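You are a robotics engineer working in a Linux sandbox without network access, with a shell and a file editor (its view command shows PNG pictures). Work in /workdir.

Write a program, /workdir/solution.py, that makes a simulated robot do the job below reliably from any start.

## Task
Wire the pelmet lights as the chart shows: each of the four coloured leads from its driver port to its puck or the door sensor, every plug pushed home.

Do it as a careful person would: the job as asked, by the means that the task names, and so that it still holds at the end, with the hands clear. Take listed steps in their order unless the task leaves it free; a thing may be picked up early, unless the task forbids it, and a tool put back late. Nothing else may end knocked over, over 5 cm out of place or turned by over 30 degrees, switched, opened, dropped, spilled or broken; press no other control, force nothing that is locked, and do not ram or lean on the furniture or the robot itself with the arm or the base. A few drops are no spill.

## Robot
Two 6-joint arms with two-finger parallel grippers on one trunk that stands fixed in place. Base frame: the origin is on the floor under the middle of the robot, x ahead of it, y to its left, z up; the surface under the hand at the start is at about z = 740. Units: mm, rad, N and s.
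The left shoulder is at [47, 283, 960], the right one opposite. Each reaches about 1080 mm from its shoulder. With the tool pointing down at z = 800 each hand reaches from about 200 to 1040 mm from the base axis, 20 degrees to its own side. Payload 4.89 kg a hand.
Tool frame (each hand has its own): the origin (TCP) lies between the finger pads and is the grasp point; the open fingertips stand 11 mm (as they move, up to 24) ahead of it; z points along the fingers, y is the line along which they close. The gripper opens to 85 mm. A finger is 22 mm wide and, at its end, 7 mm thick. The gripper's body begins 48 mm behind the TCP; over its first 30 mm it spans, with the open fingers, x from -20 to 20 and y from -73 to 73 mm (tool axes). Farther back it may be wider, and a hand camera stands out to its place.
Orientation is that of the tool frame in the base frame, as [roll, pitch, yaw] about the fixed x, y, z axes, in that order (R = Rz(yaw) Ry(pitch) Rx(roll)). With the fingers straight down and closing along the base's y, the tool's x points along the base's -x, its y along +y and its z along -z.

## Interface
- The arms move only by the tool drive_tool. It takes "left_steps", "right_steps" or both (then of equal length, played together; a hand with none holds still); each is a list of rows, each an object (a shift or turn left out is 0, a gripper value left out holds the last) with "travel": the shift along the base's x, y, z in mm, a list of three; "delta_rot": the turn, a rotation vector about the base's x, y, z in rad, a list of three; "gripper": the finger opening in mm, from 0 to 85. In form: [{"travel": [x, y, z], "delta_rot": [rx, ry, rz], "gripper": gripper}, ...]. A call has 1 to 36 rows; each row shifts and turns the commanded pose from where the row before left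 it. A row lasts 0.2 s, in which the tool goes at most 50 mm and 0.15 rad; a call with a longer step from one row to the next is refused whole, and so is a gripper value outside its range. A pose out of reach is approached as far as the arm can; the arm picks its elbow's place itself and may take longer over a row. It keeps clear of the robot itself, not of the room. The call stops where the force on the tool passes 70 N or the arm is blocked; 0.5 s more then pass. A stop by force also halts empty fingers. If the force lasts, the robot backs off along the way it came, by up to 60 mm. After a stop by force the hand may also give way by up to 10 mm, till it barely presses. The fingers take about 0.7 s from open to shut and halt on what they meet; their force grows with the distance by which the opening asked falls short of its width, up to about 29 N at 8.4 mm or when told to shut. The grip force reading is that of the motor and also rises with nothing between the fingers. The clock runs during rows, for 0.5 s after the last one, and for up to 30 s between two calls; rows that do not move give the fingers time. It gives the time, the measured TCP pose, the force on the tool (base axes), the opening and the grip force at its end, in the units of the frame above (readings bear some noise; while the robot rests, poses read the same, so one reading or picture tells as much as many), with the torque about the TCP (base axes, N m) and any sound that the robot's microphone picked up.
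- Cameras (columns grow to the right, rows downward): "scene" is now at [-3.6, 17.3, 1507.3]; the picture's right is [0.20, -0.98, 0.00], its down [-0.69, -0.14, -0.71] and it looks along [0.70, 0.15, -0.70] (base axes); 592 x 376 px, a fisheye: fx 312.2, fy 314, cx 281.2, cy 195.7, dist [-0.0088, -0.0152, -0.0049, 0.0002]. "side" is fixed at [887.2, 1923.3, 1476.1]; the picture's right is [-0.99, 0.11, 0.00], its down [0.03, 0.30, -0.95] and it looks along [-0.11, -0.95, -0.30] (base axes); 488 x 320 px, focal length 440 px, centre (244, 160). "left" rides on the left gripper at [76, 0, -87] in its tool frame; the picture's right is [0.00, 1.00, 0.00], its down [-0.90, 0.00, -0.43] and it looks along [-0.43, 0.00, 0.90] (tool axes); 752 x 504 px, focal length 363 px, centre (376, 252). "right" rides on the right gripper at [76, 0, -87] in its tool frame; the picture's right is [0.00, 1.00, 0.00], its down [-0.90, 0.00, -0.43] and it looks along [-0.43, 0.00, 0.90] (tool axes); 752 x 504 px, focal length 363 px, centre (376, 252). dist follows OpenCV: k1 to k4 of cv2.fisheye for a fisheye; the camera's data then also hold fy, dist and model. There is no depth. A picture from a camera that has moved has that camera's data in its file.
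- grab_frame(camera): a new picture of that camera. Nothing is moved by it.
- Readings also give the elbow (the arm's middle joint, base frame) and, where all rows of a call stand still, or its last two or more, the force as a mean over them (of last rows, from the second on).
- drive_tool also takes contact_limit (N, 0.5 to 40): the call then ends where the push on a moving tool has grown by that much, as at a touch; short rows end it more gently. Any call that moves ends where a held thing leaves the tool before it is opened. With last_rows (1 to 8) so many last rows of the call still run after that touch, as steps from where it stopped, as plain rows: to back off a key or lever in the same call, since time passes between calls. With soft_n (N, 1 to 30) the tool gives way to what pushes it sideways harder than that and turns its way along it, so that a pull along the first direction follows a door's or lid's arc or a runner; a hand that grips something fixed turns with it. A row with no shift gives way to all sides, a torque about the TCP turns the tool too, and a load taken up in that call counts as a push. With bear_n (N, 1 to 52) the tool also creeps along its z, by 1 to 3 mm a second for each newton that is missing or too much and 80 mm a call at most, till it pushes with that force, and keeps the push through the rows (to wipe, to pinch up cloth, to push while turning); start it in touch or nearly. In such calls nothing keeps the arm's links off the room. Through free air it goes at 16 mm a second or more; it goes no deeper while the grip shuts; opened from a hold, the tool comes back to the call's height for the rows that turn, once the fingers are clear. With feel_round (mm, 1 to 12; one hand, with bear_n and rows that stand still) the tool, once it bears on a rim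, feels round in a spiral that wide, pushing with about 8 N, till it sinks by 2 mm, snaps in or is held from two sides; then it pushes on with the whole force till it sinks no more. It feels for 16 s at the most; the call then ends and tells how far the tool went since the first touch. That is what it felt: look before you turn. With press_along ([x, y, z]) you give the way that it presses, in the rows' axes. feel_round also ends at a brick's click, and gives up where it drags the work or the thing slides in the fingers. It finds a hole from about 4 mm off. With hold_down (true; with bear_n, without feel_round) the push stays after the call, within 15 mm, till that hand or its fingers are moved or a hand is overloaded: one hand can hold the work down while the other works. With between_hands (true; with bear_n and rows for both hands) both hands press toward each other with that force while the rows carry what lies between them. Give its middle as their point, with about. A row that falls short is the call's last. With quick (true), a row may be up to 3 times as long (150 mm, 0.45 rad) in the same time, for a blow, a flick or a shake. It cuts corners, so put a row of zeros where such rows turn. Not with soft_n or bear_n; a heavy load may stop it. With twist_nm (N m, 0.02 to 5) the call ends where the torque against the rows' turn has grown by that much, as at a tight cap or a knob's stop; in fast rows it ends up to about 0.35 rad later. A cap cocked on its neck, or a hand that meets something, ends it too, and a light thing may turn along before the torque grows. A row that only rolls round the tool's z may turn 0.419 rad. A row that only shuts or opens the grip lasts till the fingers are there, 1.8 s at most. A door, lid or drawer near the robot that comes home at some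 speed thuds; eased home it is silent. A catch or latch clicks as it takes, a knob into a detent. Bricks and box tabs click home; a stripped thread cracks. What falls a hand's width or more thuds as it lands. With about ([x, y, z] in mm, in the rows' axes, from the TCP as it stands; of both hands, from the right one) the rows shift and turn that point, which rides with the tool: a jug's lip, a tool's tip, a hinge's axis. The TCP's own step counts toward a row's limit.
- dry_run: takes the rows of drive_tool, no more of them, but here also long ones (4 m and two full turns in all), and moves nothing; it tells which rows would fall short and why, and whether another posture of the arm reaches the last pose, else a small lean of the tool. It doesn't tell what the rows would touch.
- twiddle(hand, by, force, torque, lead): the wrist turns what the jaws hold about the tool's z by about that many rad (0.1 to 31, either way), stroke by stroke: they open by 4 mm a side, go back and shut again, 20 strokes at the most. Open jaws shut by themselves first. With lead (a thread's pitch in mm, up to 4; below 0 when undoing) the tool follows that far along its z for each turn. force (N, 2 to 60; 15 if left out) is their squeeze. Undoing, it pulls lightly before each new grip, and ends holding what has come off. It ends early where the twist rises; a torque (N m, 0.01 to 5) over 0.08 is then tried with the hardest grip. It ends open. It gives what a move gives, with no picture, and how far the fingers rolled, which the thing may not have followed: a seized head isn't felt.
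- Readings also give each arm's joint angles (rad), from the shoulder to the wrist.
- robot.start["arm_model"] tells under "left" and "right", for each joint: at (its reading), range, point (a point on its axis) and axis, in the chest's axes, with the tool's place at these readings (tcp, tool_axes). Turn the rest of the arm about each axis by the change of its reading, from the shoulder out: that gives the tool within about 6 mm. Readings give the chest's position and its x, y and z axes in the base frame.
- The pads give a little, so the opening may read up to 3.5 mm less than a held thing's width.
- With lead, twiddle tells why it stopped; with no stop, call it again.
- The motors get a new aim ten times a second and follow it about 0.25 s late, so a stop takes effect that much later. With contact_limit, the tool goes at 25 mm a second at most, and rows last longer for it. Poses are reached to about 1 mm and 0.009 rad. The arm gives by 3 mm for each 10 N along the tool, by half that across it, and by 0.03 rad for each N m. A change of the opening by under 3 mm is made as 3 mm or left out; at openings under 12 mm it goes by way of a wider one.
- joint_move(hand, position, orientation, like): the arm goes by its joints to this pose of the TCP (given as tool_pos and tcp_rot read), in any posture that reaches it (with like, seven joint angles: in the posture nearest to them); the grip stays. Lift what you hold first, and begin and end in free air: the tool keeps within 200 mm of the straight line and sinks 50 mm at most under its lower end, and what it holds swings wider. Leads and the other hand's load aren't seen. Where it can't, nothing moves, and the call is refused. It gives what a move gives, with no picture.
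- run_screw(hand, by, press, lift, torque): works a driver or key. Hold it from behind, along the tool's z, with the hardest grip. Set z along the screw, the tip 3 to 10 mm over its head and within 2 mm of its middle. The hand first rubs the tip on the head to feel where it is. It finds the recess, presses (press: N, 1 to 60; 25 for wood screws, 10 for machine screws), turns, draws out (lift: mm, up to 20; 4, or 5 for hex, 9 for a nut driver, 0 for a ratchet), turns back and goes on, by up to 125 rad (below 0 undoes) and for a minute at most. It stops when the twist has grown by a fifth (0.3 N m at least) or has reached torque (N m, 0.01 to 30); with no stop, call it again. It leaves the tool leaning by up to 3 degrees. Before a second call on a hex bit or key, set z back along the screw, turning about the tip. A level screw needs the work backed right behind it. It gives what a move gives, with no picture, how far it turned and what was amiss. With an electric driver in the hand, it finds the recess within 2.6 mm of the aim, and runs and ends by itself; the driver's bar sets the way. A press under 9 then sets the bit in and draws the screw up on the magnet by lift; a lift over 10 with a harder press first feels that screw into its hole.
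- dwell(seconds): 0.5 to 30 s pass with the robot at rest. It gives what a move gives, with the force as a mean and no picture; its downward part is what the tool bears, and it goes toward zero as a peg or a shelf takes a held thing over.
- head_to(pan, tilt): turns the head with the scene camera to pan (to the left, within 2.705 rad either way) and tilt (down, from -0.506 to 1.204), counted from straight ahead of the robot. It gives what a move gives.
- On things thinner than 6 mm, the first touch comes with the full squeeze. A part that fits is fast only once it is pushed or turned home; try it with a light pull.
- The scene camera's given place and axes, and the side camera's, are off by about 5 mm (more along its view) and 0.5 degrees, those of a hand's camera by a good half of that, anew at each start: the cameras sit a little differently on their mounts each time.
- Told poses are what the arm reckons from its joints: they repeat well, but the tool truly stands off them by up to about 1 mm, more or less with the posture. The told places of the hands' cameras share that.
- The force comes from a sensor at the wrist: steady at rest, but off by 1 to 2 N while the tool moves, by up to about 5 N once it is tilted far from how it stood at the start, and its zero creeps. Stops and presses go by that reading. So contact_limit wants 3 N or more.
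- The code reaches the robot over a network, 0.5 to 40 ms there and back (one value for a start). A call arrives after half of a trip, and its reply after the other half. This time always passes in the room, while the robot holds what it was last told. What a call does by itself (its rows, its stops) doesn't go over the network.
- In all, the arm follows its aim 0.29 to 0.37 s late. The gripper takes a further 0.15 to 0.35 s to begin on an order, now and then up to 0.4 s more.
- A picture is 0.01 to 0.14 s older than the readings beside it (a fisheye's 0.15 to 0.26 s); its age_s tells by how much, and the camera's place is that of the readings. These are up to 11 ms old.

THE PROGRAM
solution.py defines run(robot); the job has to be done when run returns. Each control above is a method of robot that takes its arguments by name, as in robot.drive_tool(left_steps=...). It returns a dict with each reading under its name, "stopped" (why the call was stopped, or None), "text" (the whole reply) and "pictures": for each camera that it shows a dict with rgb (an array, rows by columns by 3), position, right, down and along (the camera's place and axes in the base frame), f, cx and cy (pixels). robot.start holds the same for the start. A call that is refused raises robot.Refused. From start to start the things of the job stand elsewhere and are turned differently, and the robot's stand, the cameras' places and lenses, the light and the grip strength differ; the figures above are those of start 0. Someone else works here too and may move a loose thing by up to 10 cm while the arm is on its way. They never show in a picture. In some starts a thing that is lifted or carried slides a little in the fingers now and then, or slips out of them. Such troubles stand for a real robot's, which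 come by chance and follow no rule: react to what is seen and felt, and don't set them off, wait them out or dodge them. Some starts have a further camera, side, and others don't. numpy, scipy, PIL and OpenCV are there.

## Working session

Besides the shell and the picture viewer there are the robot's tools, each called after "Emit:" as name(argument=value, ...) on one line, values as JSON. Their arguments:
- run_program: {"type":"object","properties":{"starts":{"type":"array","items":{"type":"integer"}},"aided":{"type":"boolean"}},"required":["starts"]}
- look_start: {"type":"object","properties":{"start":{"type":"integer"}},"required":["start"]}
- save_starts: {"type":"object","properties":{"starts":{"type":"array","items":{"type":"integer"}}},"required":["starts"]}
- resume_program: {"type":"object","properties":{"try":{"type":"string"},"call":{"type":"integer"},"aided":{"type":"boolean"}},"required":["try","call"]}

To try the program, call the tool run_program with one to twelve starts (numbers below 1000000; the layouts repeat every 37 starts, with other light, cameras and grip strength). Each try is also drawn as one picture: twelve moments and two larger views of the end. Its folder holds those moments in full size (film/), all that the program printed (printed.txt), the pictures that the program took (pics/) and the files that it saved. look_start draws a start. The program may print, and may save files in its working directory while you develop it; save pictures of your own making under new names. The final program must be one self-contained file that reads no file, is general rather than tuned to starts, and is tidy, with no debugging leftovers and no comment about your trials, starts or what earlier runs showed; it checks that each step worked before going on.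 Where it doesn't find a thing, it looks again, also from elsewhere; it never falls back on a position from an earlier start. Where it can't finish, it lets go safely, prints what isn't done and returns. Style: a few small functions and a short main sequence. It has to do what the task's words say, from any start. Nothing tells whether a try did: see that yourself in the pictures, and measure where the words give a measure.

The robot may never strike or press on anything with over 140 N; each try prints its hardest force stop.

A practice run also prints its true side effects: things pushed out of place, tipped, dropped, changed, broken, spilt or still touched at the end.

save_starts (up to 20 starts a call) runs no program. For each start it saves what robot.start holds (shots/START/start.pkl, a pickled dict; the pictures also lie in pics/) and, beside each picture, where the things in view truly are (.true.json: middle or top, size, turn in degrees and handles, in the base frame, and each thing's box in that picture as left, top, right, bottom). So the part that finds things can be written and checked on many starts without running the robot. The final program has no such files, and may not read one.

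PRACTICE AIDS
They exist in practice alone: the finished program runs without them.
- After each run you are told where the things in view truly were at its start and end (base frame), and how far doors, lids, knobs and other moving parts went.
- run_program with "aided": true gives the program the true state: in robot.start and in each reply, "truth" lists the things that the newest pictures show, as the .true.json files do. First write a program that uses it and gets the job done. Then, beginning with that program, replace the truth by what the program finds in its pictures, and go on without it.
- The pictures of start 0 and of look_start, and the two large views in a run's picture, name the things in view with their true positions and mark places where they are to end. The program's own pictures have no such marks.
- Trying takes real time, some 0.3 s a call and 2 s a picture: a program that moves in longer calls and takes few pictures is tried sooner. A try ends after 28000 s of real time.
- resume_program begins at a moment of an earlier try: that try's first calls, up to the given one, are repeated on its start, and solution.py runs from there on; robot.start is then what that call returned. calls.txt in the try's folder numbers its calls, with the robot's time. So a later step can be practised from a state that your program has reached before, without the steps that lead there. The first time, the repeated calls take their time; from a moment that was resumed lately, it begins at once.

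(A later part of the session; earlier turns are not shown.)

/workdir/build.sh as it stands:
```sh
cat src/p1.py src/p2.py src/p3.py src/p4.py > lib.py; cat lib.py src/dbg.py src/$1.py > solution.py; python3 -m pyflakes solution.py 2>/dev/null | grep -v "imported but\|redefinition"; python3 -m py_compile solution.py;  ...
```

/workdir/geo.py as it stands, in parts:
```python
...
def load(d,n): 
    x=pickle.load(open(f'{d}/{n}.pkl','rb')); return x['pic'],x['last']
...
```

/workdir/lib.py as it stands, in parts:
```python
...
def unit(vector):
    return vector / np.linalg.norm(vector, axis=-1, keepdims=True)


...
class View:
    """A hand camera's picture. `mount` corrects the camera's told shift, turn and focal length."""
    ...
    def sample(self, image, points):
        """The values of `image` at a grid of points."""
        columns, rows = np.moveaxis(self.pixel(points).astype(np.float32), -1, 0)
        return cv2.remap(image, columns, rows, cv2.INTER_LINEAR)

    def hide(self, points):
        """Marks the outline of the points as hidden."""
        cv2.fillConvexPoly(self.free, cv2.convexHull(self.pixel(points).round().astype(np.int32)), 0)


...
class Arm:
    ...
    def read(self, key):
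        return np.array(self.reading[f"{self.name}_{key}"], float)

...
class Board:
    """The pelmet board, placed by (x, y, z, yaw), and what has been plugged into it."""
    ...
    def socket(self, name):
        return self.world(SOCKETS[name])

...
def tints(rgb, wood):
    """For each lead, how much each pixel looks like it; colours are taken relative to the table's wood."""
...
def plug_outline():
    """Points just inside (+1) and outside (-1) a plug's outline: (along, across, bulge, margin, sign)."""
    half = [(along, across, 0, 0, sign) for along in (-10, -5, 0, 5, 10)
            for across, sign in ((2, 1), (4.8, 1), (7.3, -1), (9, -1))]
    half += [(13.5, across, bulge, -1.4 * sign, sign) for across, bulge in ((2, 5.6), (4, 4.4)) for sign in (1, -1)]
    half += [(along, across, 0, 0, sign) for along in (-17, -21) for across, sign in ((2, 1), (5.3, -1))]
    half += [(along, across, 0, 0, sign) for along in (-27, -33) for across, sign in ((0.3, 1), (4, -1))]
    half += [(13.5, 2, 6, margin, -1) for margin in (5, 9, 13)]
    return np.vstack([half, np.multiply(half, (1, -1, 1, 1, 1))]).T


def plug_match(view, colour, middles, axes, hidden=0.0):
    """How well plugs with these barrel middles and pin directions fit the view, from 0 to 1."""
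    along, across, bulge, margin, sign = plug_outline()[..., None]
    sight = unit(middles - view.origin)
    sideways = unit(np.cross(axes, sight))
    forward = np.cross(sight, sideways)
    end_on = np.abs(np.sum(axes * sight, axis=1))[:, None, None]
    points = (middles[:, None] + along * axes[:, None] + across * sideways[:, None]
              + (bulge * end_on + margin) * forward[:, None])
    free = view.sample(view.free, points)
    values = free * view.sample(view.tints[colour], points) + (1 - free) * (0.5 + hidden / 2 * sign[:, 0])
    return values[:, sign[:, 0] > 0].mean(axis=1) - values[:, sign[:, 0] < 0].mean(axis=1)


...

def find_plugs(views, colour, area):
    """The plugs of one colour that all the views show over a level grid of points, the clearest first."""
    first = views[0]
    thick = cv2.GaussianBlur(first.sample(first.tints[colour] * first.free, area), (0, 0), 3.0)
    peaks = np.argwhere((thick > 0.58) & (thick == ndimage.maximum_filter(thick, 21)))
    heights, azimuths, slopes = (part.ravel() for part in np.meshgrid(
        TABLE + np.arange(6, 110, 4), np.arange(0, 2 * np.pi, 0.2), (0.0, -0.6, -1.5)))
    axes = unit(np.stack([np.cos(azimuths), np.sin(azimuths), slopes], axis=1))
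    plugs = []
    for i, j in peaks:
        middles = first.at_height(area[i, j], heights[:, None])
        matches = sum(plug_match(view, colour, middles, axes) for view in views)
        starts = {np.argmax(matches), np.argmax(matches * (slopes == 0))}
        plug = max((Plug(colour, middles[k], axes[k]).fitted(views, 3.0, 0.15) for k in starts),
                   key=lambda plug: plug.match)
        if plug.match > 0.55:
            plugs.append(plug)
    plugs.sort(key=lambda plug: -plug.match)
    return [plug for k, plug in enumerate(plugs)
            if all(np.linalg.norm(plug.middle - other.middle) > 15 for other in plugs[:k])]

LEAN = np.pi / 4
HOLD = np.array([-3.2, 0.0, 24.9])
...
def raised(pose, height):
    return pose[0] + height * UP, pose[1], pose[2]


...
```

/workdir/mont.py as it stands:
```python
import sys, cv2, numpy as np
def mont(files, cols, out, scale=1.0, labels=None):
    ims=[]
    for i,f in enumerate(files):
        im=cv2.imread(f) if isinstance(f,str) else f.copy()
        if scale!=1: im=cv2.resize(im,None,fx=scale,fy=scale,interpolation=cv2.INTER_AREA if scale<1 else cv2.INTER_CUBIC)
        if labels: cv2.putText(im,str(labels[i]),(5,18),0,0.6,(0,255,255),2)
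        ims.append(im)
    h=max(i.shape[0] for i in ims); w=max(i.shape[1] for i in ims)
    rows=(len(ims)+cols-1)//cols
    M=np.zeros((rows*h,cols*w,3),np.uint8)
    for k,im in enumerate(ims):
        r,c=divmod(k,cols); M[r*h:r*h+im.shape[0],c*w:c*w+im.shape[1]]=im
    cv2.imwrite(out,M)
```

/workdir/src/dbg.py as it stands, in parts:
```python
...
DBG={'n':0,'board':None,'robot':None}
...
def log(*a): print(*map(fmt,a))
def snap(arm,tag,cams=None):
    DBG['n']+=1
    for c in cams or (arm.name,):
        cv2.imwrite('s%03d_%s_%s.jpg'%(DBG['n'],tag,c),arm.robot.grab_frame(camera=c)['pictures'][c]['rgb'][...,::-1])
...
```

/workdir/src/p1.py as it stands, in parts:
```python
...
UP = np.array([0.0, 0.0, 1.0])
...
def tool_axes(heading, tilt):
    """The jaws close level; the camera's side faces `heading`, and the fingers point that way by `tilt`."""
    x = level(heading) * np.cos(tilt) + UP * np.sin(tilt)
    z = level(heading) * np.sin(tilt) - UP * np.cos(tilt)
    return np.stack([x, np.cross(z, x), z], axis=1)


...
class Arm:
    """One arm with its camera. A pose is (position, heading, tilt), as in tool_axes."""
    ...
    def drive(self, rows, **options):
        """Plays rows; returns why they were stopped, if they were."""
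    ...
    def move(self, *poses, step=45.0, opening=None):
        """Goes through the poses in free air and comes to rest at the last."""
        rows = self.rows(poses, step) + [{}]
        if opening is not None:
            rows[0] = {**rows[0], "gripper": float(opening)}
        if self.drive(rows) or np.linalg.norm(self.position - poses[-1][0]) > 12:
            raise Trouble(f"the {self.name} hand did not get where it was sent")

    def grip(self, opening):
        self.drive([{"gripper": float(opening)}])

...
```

View /workdir/viz/a.png

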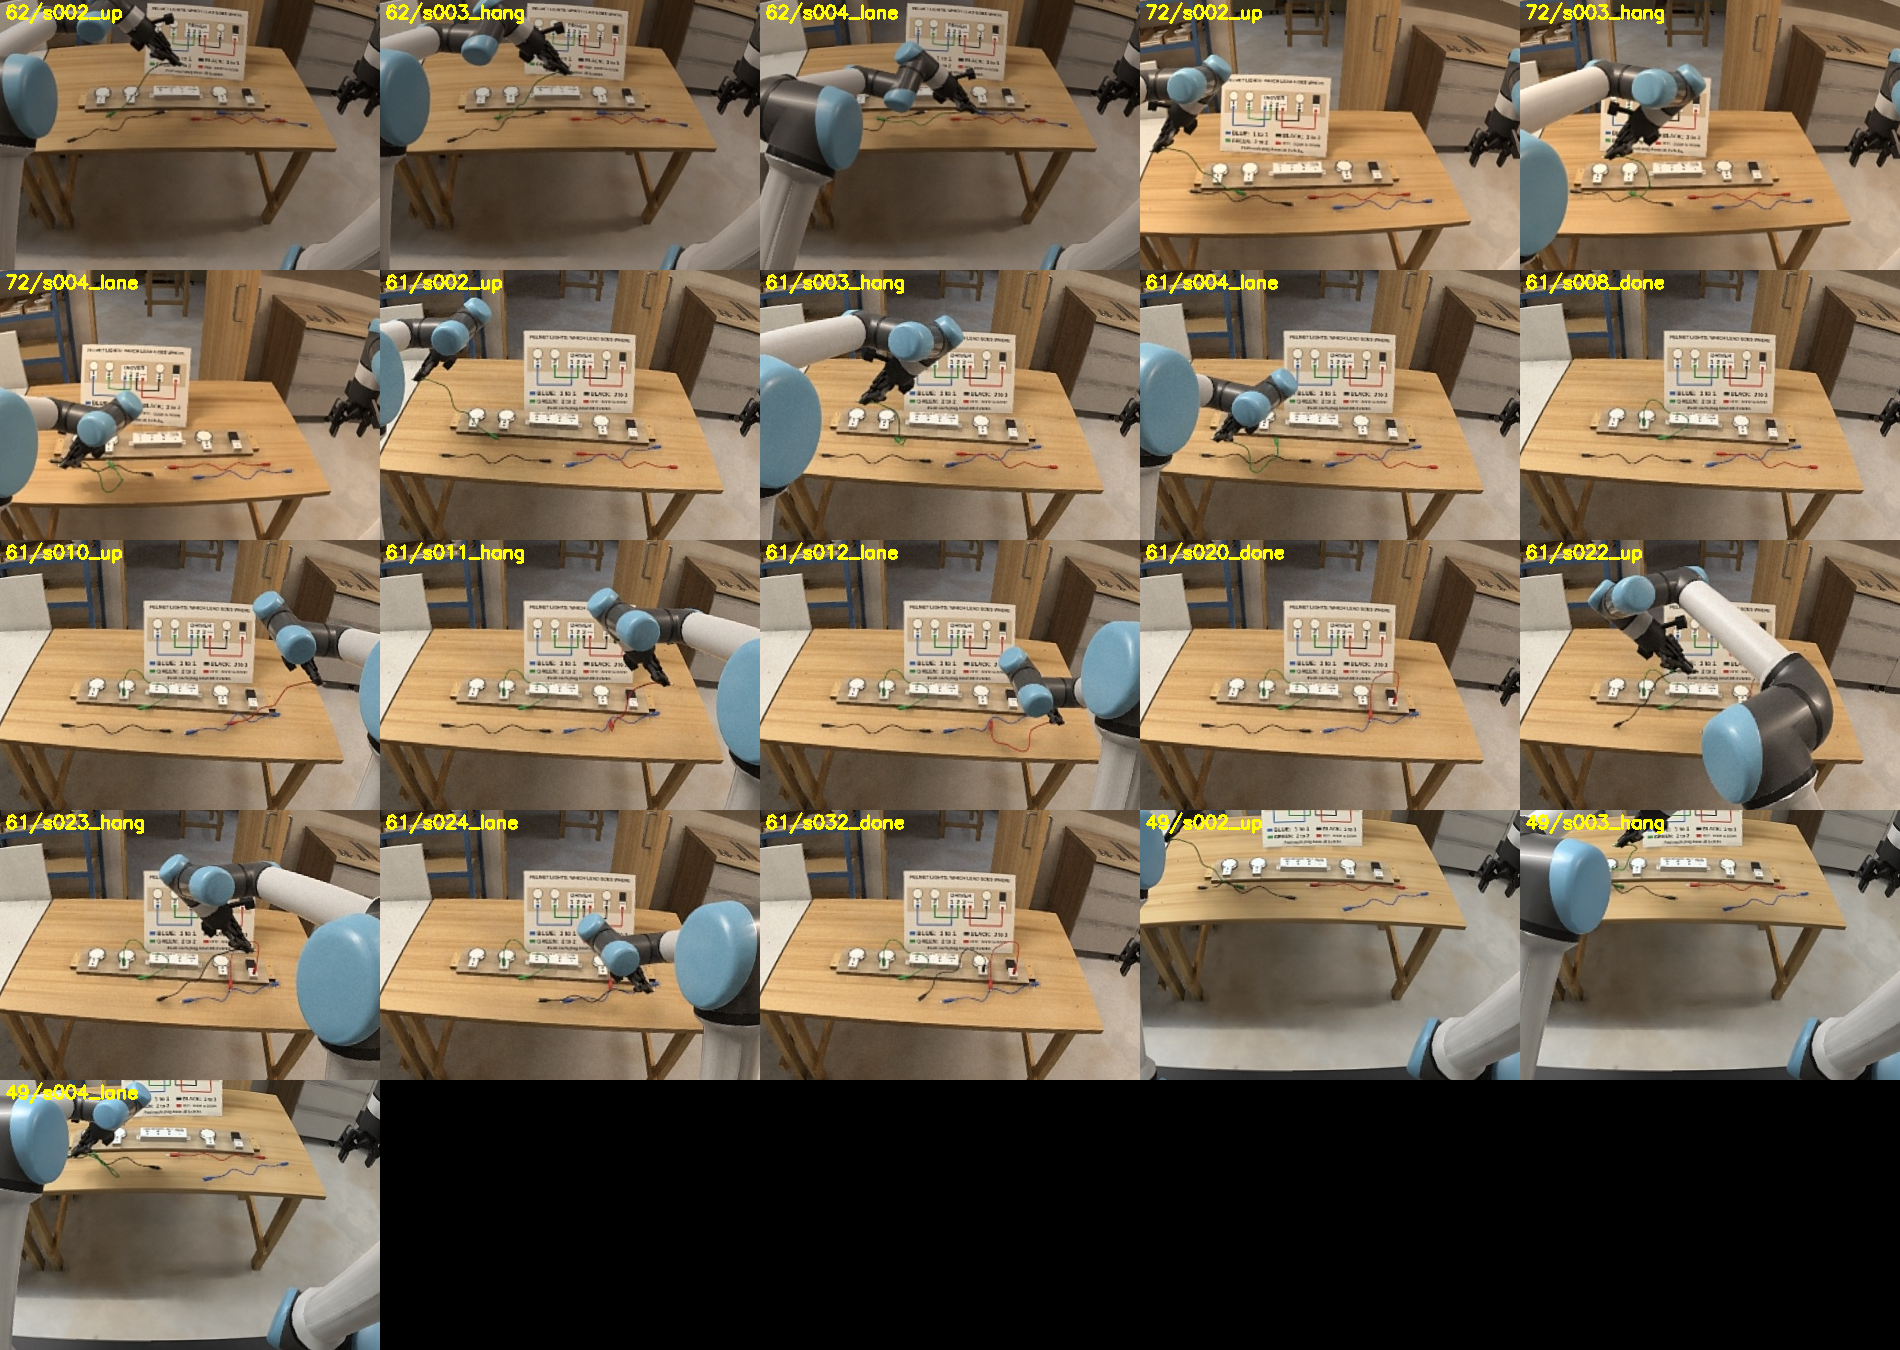

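View /workdir/viz/b.png

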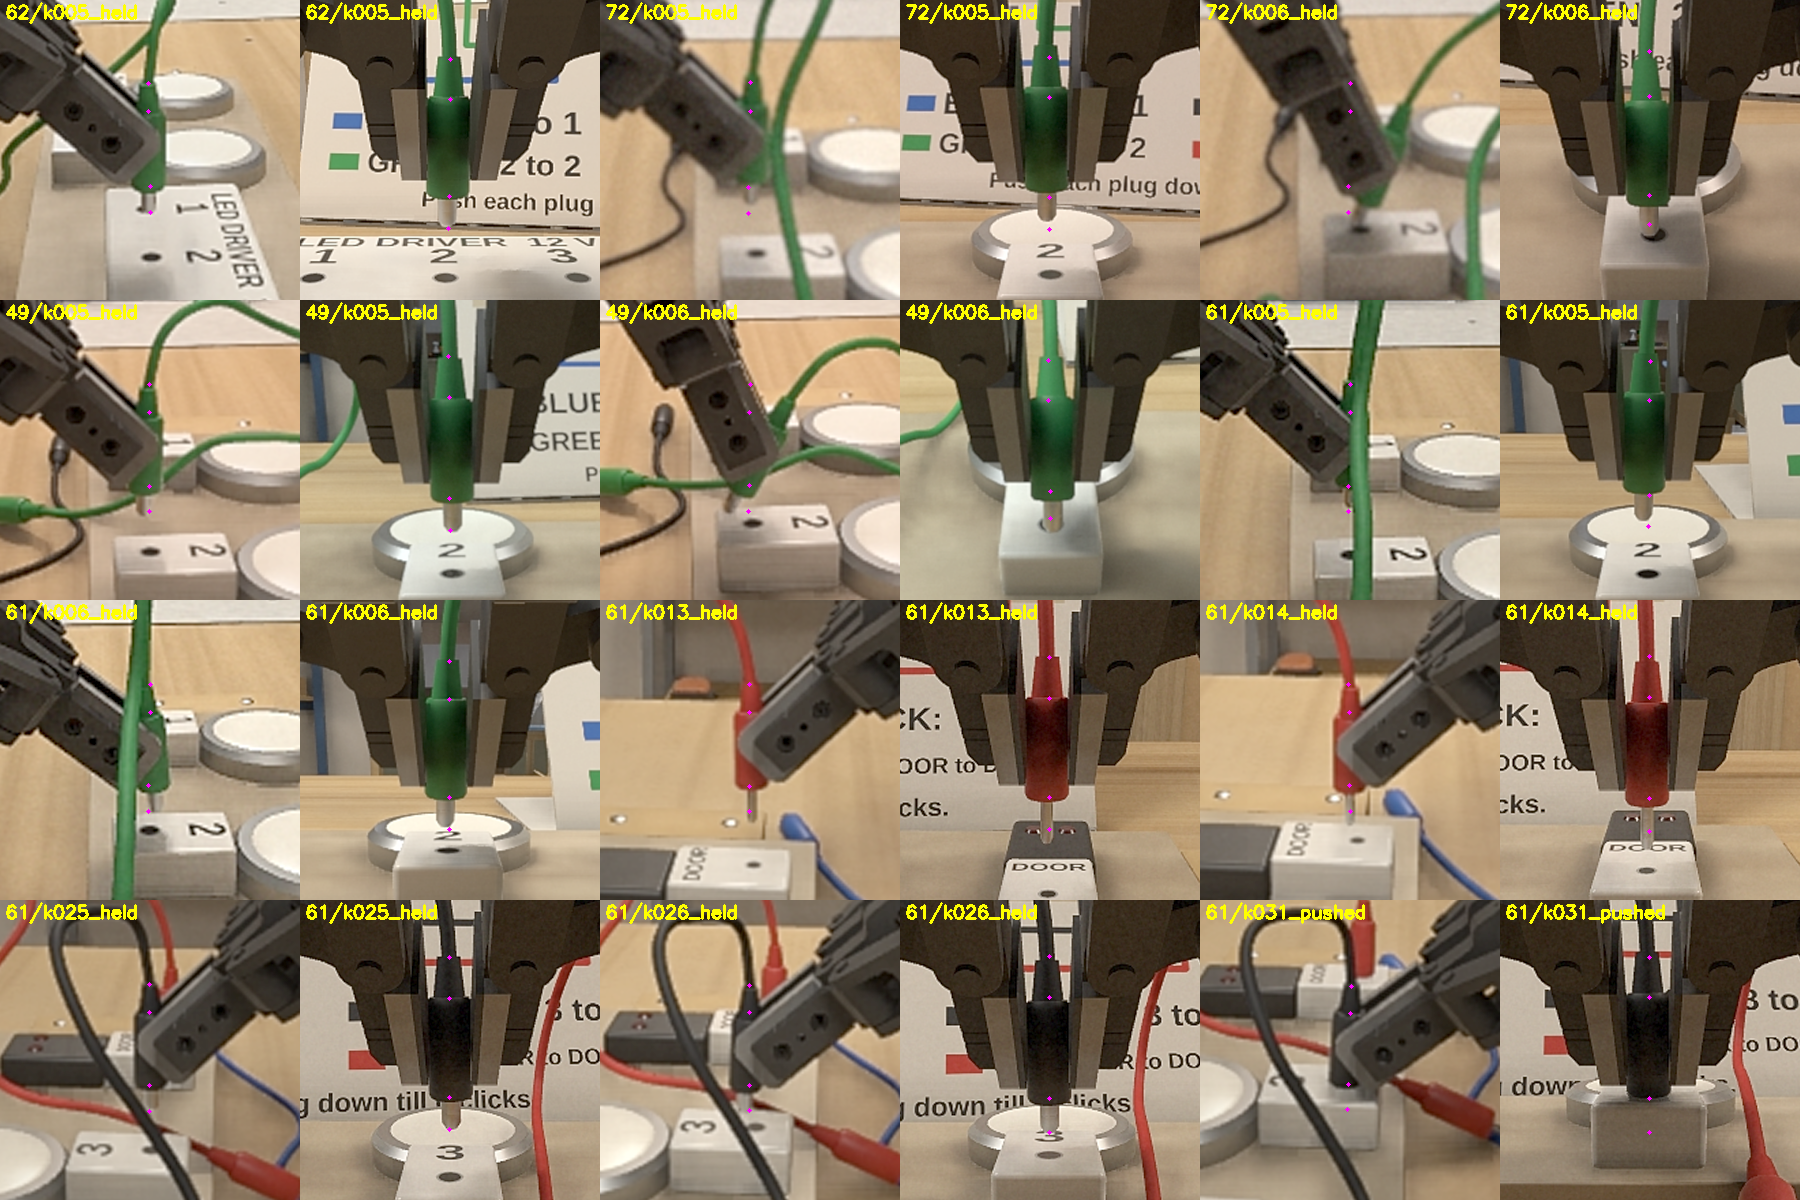

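```bash
cd /workdir && tail -22 runs/014_start62/calls.txt | cut -c1-150; python3 - <<'EOF'
s=open('src/p3.py').read()
a=s.index("def plug_match"); b=s.index("def find_plugs")
s=s[:a]+'''def plug_match(view, colour, middles, axes):
    """How well plugs with these barrel middles and pin directions fit the view, from 0 to 1."""
    along, across, bulge, margin, sign = OUTLINE[..., None]
    sight = unit(middles - view.origin)
    sideways = unit(np.cross(axes, sight))
    forward = np.cross(sight, sideways)
    end_on = np.abs(np.sum(axes * sight, axis=1))[:, None, None]
    points = (middles[:, None] + along * axes[:, None] + across * sideways[:, None]
              + (bulge * end_on + margin) * forward[:, None])
    values = view.sample(view.free, points) * (view.sample(view.tints[colour], points) - 0.5)
    return values[:, sign[:, 0] > 0].mean(axis=1) - values[:, sign[:, 0] < 0].mean(axis=1)


class Plug:
    """A plug: its barrel's middle, the way its pin points, and how well it fits the pictures."""

    def __init__(self, colour, middle, axis, match=0.0):
        self.colour, self.middle, self.axis, self.match = colour, middle, unit(axis), match

    def fitted(self, views, cost, ways=np.eye(3)):
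        """The plug near this one that best fits the views, less its cost; found by an ever narrower random search."""
        random = np.random.default_rng(0)
        mean, spread = np.r_[self.middle, self.axis], np.kron(np.diag([3.0, 0.15]) ** 2, ways)
        for _ in range(14):
            middles, axes = np.hsplit(random.multivariate_normal(mean, spread, 300), 2)
            axes = unit(axes)
            matches = np.mean([plug_match(view, self.colour, middles, axes) for view in views], axis=0)
            best = np.hstack([middles, axes])[np.argsort(cost(middles, axes) - matches)[:40]]
            mean, spread = best.mean(axis=0), 0.3 * spread + 0.8 * np.cov(best.T)
        match = min(plug_match(view, self.colour, mean[None, :3], unit(mean[None, 3:]))[0] for view in views)
        return Plug(self.colour, mean[:3], mean[3:], match)


def slope_cost(middles, axes):
    return 0.1 * np.abs(axes[:, 2])


'''+s[b:]
s=s.replace(".fitted(views, 3.0, 0.15)",".fitted(views, slope_cost)")
s=s.replace('''(1, -1, 1, 1, 1))]).T

''','''(1, -1, 1, 1, 1))]).T


OUTLINE = plug_outline()

''')
open('src/p3.py','w').write(s)
EOF
sh build.sh exp2; cat > t5.py <<'EOF'
from lib import *
import pickle,sys,glob
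np.set_printoptions(precision=1,suppress=True,linewidth=200)
for f in sorted(glob.glob('runs/014_start*/k*held.pkl')):
    d=pickle.load(open(f,'rb')); me=d['arm']=='right'; P,A=d['position'],d['axes']
    vs=[View(d['pics'][0],d['mounts'][1-me],d['woods'][1-me]),View(d['pics'][1],d['mounts'][me],d['woods'][me])]
    for v in vs:
        v.free[:]=1
        for side in(-1,1): v.hide(P+np.array(list(itertools.product((-11.5, 11.5), (6 * side, 14.5 * side), (-40, 24.5))))@A.T)
    p0=Plug(d['extra']['colour'],P+A@HOLD,A@np.array([1,0,1.])); out=[]
    for w in(0,1):
        p=p0.fitted(vs,lambda m,a: w*(0.1*np.linalg.norm(a-p0.axis,axis=1)+0.004*np.linalg.norm(m-p0.middle,axis=1)),np.eye(3)-0.97*np.outer(A[:,1],A[:,1]))
        n=np.cross(p0.axis,A[:,1]); dm=p.middle-p0.middle
        out.append('along %.1f perp %.1f ang %.1f tip %.1f m %.2f %.2f'%(dm@p0.axis,dm@n,57.3*p.axis@n,(dm+23*p.axis)@n,*[plug_match(v,p.colour,p.middle[None],p.axis[None])[0] for v in vs]))
    print(f[14:-9],p.colour,' | '.join(out))
EOF
python3 t5.py
```

```text
63 102.1 s drive_tool
64 102.2 s grab_frame
65 102.2 s grab_frame
66 102.2 s grab_frame
67 103.4 s drive_tool
68 106.3 s drive_tool
69 107.2 s drive_tool
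70 108.1 s drive_tool
71 109.0 s drive_tool
72 109.9 s drive_tool
73 110.8 s drive_tool
74 111.7 s drive_tool
75 112.6 s drive_tool
76 113.5 s drive_tool
77 114.5 s drive_tool
78 115.4 s drive_tool
79 116.3 s drive_tool
80 117.2 s drive_tool
81 118.3 s drive_tool
82 120.4 s drive_tool
83 125.7 s drive_tool
84 129.9 s drive_tool
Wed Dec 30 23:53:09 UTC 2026
49/k005 green along -0.3 perp -0.8 ang -4.1 tip -2.4 m 0.36 0.63 | along -0.0 perp -0.5 ang -3.4 tip -1.8 m 0.36 0.63
49/k006 green along 0.2 perp -2.1 ang -9.3 tip -5.8 m 0.39 0.67 | along 0.2 perp -2.1 ang -9.2 tip -5.8 m 0.39 0.67
49/k007 green along -0.7 perp -3.0 ang -16.7 tip -9.7 m 0.37 0.70 | along -0.3 perp -2.5 ang -14.7 tip -8.4 m 0.37 0.70
49/k008 green along -2.1 perp 0.9 ang -21.6 tip -7.8 m 0.33 0.72 | along -2.0 perp 0.9 ang -21.3 tip -7.7 m 0.33 0.72
61/k005 green along -1.3 perp 0.5 ang -6.1 tip -2.0 m 0.51 0.64 | along -1.3 perp 0.5 ang -6.1 tip -1.9 m 0.51 0.64
61/k006 green along -1.3 perp 0.1 ang 0.5 tip 0.3 m 0.54 0.62 | along -1.3 perp 0.1 ang 0.4 tip 0.3 m 0.54 0.62
61/k013 red along -1.2 perp -0.6 ang -2.1 tip -1.5 m 0.57 0.72 | along -1.1 perp -0.6 ang -2.0 tip -1.4 m 0.57 0.72
61/k014 red along -0.7 perp -0.8 ang -2.7 tip -1.9 m 0.55 0.74 | along -0.7 perp -0.8 ang -2.6 tip -1.8 m 0.55 0.74
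61/k015 red along -1.1 perp -0.9 ang -3.2 tip -2.2 m 0.54 0.72 | along -1.1 perp -0.9 ang -3.1 tip -2.1 m 0.54 0.72
61/k016 red along -0.7 perp -1.0 ang -3.8 tip -2.5 m 0.54 0.72 | along -0.7 perp -0.9 ang -3.6 tip -2.4 m 0.53 0.72
61/k017 red along -0.9 perp -0.8 ang -2.8 tip -2.0 m 0.54 0.72 | along -0.8 perp -0.8 ang -2.6 tip -1.9 m 0.54 0.72
61/k018 red along -0.8 perp -0.9 ang -4.2 tip -2.6 m 0.54 0.73 | along -0.8 perp -0.9 ang -4.1 tip -2.6 m 0.54 0.73
61/k025 black along -0.9 perp -1.3 ang -3.8 tip -2.8 m 0.38 0.70 | along -0.8 perp -1.0 ang -3.2 tip -2.3 m 0.38 0.70
61/k026 black along -0.2 perp -0.9 ang -3.1 tip -2.2 m 0.42 0.72 | along -0.1 perp -0.8 ang -3.1 tip -2.0 m 0.41 0.72
61/k027 black along -0.2 perp -0.7 ang -2.8 tip -1.8 m 0.38 0.71 | along -0.2 perp -0.7 ang -2.8 tip -1.8 m 0.38 0.71
61/k028 black along 0.4 perp -0.4 ang -2.6 tip -1.4 m 0.44 0.72 | along 0.4 perp -0.4 ang -2.4 tip -1.3 m 0.43 0.72
61/k029 black along 0.1 perp -0.5 ang -2.0 tip -1.3 m 0.39 0.71 | along 0.0 perp -0.4 ang -1.9 tip -1.2 m 0.39 0.71
61/k030 black along -0.1 perp -1.3 ang -4.8 tip -3.3 m 0.41 0.72 | along 0.1 perp -0.4 ang -2.6 tip -1.4 m 0.39 0.72
62/k005 green along -0.4 perp -0.1 ang -2.3 tip -1.1 m 0.52 0.61 | along -0.3 perp -0.1 ang -2.2 tip -1.0 m 0.52 0.61
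72/k005 green along -2.5 perp 5.2 ang 5.1 tip 7.2 m 0.38 0.61 | along -2.5 perp 5.1 ang 4.8 tip 7.0 m 0.38 0.61
72/k006 green along -3.3 perp 0.2 ang -4.0 tip -1.4 m 0.37 0.66 | along -3.2 perp 0.2 ang -3.8 tip -1.3 m 0.37 0.67
72/k007 green along -2.3 perp -0.0 ang -4.1 tip -1.7 m 0.34 0.67 | along -2.0 perp 0.0 ang -3.7 tip -1.5 m 0.34 0.67
72/k008 green along -1.5 perp 0.4 ang -1.8 tip -0.3 m 0.34 0.66 | along -1.4 perp 0.4 ang -1.7 tip -0.2 m 0.34 0.66
72/k009 green along -1.4 perp 0.9 ang -5.1 tip -1.1 m 0.34 0.64 | along -1.5 perp 1.0 ang -4.5 tip -0.7 m 0.34 0.64
72/k010 green along -3.3 perp 0.2 ang -13.9 tip -5.4 m 0.30 0.67 | along -2.8 perp 0.9 ang -11.7 tip -3.8 m 0.29 0.67
```

```bash
cd /workdir && cat > src/exp3.py <<'EOF'
def resume(robot,run):
    import glob
    d=pickle.load(open(sorted(glob.glob('/workdir/runs/%s/k*.pkl'%run))[0],'rb'))
    s0=pickle.load(open('/workdir/shots/0/start.pkl','rb'))
    for k in('arm_model','chest position'): robot.start.setdefault(k,s0[k])
    arms=[Arm(robot,'left'),Arm(robot,'right')]; DBG['arms']=arms
    for a,m,w in zip(arms,d['mounts'],d['woods']): a.mount,a.wood=m,w
    DBG['board']=Board(d['board'])
    return arms,DBG['board']
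def run(robot):
    arms,board=resume(robot,'014_start62'); arm=arms[0]; S=board.socket('port 2')
    snap(arm,'a',['right','left'])
    arm.drive([{'travel':[0,0,10.0]}]); log(arm.position,arm.read('ft_force'))
    arm.grip(20); log(arm.position,arm.read('ft_force')); snap(arm,'b',['right','left'])
    h,t=np.pi+board.yaw,-LEAN; A=tool_axes(h,t)
    pose=(S+(4+27+2.5)*UP-A@np.array([11,0,23.5])+np.array([-1.,0,0]),h,t)
    arm.move(raised(pose,2),step=8); arm.move(pose); snap(arm,'c',['right','left'])
    arm.grip(0); log(arm.read('opening'),arm.read('ft_force')); snap(arm,'d',['right','left'])
    f0=arm.read('ft_force')
    for k in range(16):
        arm.drive([{'travel':[0,0,-2.0]}]); log(arm.position-pose[0],arm.read('ft_force')-f0,arm.read('opening'),arm.heard)
        if 'snap' in arm.heard or arm.read('ft_force')[2]-f0[2]>45: break
    snap(arm,'e',['right','left'])
    arm.grip(20); arm.move((arm.position-40*arm.axes[:,2],h,t)); snap(arm,'f',['right','left'])
EOF
sh build.sh exp3
```

```text
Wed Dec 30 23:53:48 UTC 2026
```

Emit:
resume_program(try="runs/014_start62", call=79)

```text
start 62: the program crashed; ended at 136 s after 26 calls; force stops 0; side effects: none; picture: runs/015_start62/film.png
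truly, at the start (base frame, mm): blue lighting lead middle [812.0, -433.0, 743.0]; blue lead plug middle [833.0, -269.0, 746.0], turned -6.0 degrees; blue lead plug middle [780.0, -596.0, 746.0], turned 171.0 degrees; green lighting lead middle [812.0, 73.0, 744.0]; green lead plug middle [783.0, -91.0, 746.0], turned -9.0 degrees; green lead plug middle [830.0, 236.0, 746.0], turned 175.0 degrees; black lighting lead middle [772.0, 108.0, 744.0]; black lead plug middle [708.0, 259.0, 746.0], turned 20.0 degrees; red lighting lead middle [802.0, -336.0, 744.0]; red lead plug middle [799.0, -166.0, 746.0], turned 0.0 degrees
truly, at the end (base frame, mm): blue lighting lead middle [812.0, -433.0, 743.0]; green lighting lead middle [867.0, -18.0, 797.0]; green lead plug middle [904.0, -91.0, 800.0], turned -171.0 degrees; green lead plug middle [805.0, 96.0, 747.0], turned 173.0 degrees; black lighting lead middle [776.0, 108.0, 743.0]; black lead plug middle [835.0, -48.0, 746.0], turned -162.0 degrees; black lead plug middle [708.0, 259.0, 746.0], turned 21.0 degrees; red lighting lead middle [802.0, -336.0, 744.0]; red lead plug middle [799.0, -166.0, 746.0], turned 0.0 degrees; lighting chart middle [1164.0, -210.0, 873.0], turned -96.0 degrees
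[884.4 -90.  813.9] [2.1 0.4 7.8]
[884.4 -90.  813.9] [-0.3  0.2 -0.7]
6.1 [-0.2 -0.2 -1.2]
[ 0.8 -0.4  0. ] [-0.5  0.4  3.1] 6.1 
[ 0.7 -0.4  0. ] [-0.5  0.7  6. ] 6.1 
[ 0.6 -0.4  0. ] [-0.5  1.   9.1] 6.1 
[ 0.5 -0.4  0. ] [-1.1  1.3 12. ] 6.1 
[ 0.4 -0.5 -0.1] [-1.4  1.5 14.7] 6.1 
[ 0.5 -0.3 -0.1] [-1.3 -0.2 17.1] 6.1 
[ 0.6 -0.5 -0.2] [-1.4  1.7 19.9] 6.1 
[ 0.8 -0.3 -0.3] [-1.2  0.5 22.6] 6.1 
[ 1.  -0.6 -2.9] [-0.1  0.9 21.8] 6.1 snap
MOVE FAILED left from [893.9 -90.6 841.8   3.1  -0.8] via [array([865. , -90.6, 869.5,   3.1,  -0.8])] [np.True_] at [865.  -90.3 855.5   3.1  -0.8] [0.5 1.1 0.  0.9 2.7 1.9 0.4] [-0.4  0.2 -1.2] None []
Traceback (most recent call last):
  File "solution.py", line 597, in run
    arm.grip(20); arm.move((arm.position-40*arm.axes[:,2],h,t)); snap(arm,'f',['right','left'])
                  ~~~~~~~~^^^^^^^^^^^^^^^^^^^^^^^^^^^^^^^^^^^^^
  File "solution.py", line 570, in _dmove
    try: return _move(self,*poses,**k)
                ~~~~~^^^^^^^^^^^^^^^^^
  File "solution.py", line 180, in move
    raise Trouble(f"the {self.name} hand did not get where it was sent")
<run_path>.Trouble: the left hand did not get where it was sent
```

```bash
cd /workdir && python3 -c "
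from mont import mont
import glob,cv2
r=sorted(glob.glob('runs/015_start62/s*right.jpg')); l=sorted(glob.glob('runs/015_start62/s*left.jpg'))
mont([cv2.resize(cv2.imread(x)[115:255,316:436][::-1,::-1],None,fx=3,fy=3,interpolation=cv2.INTER_CUBIC) for x in r]+[cv2.resize(cv2.imread(x)[190:400,286:466][::-1,::-1],None,fx=2,fy=2) for x in l],5,'viz/a.png',1.0,[x[17:-4] for x in r+l])
"
```

```text
(no output)
```

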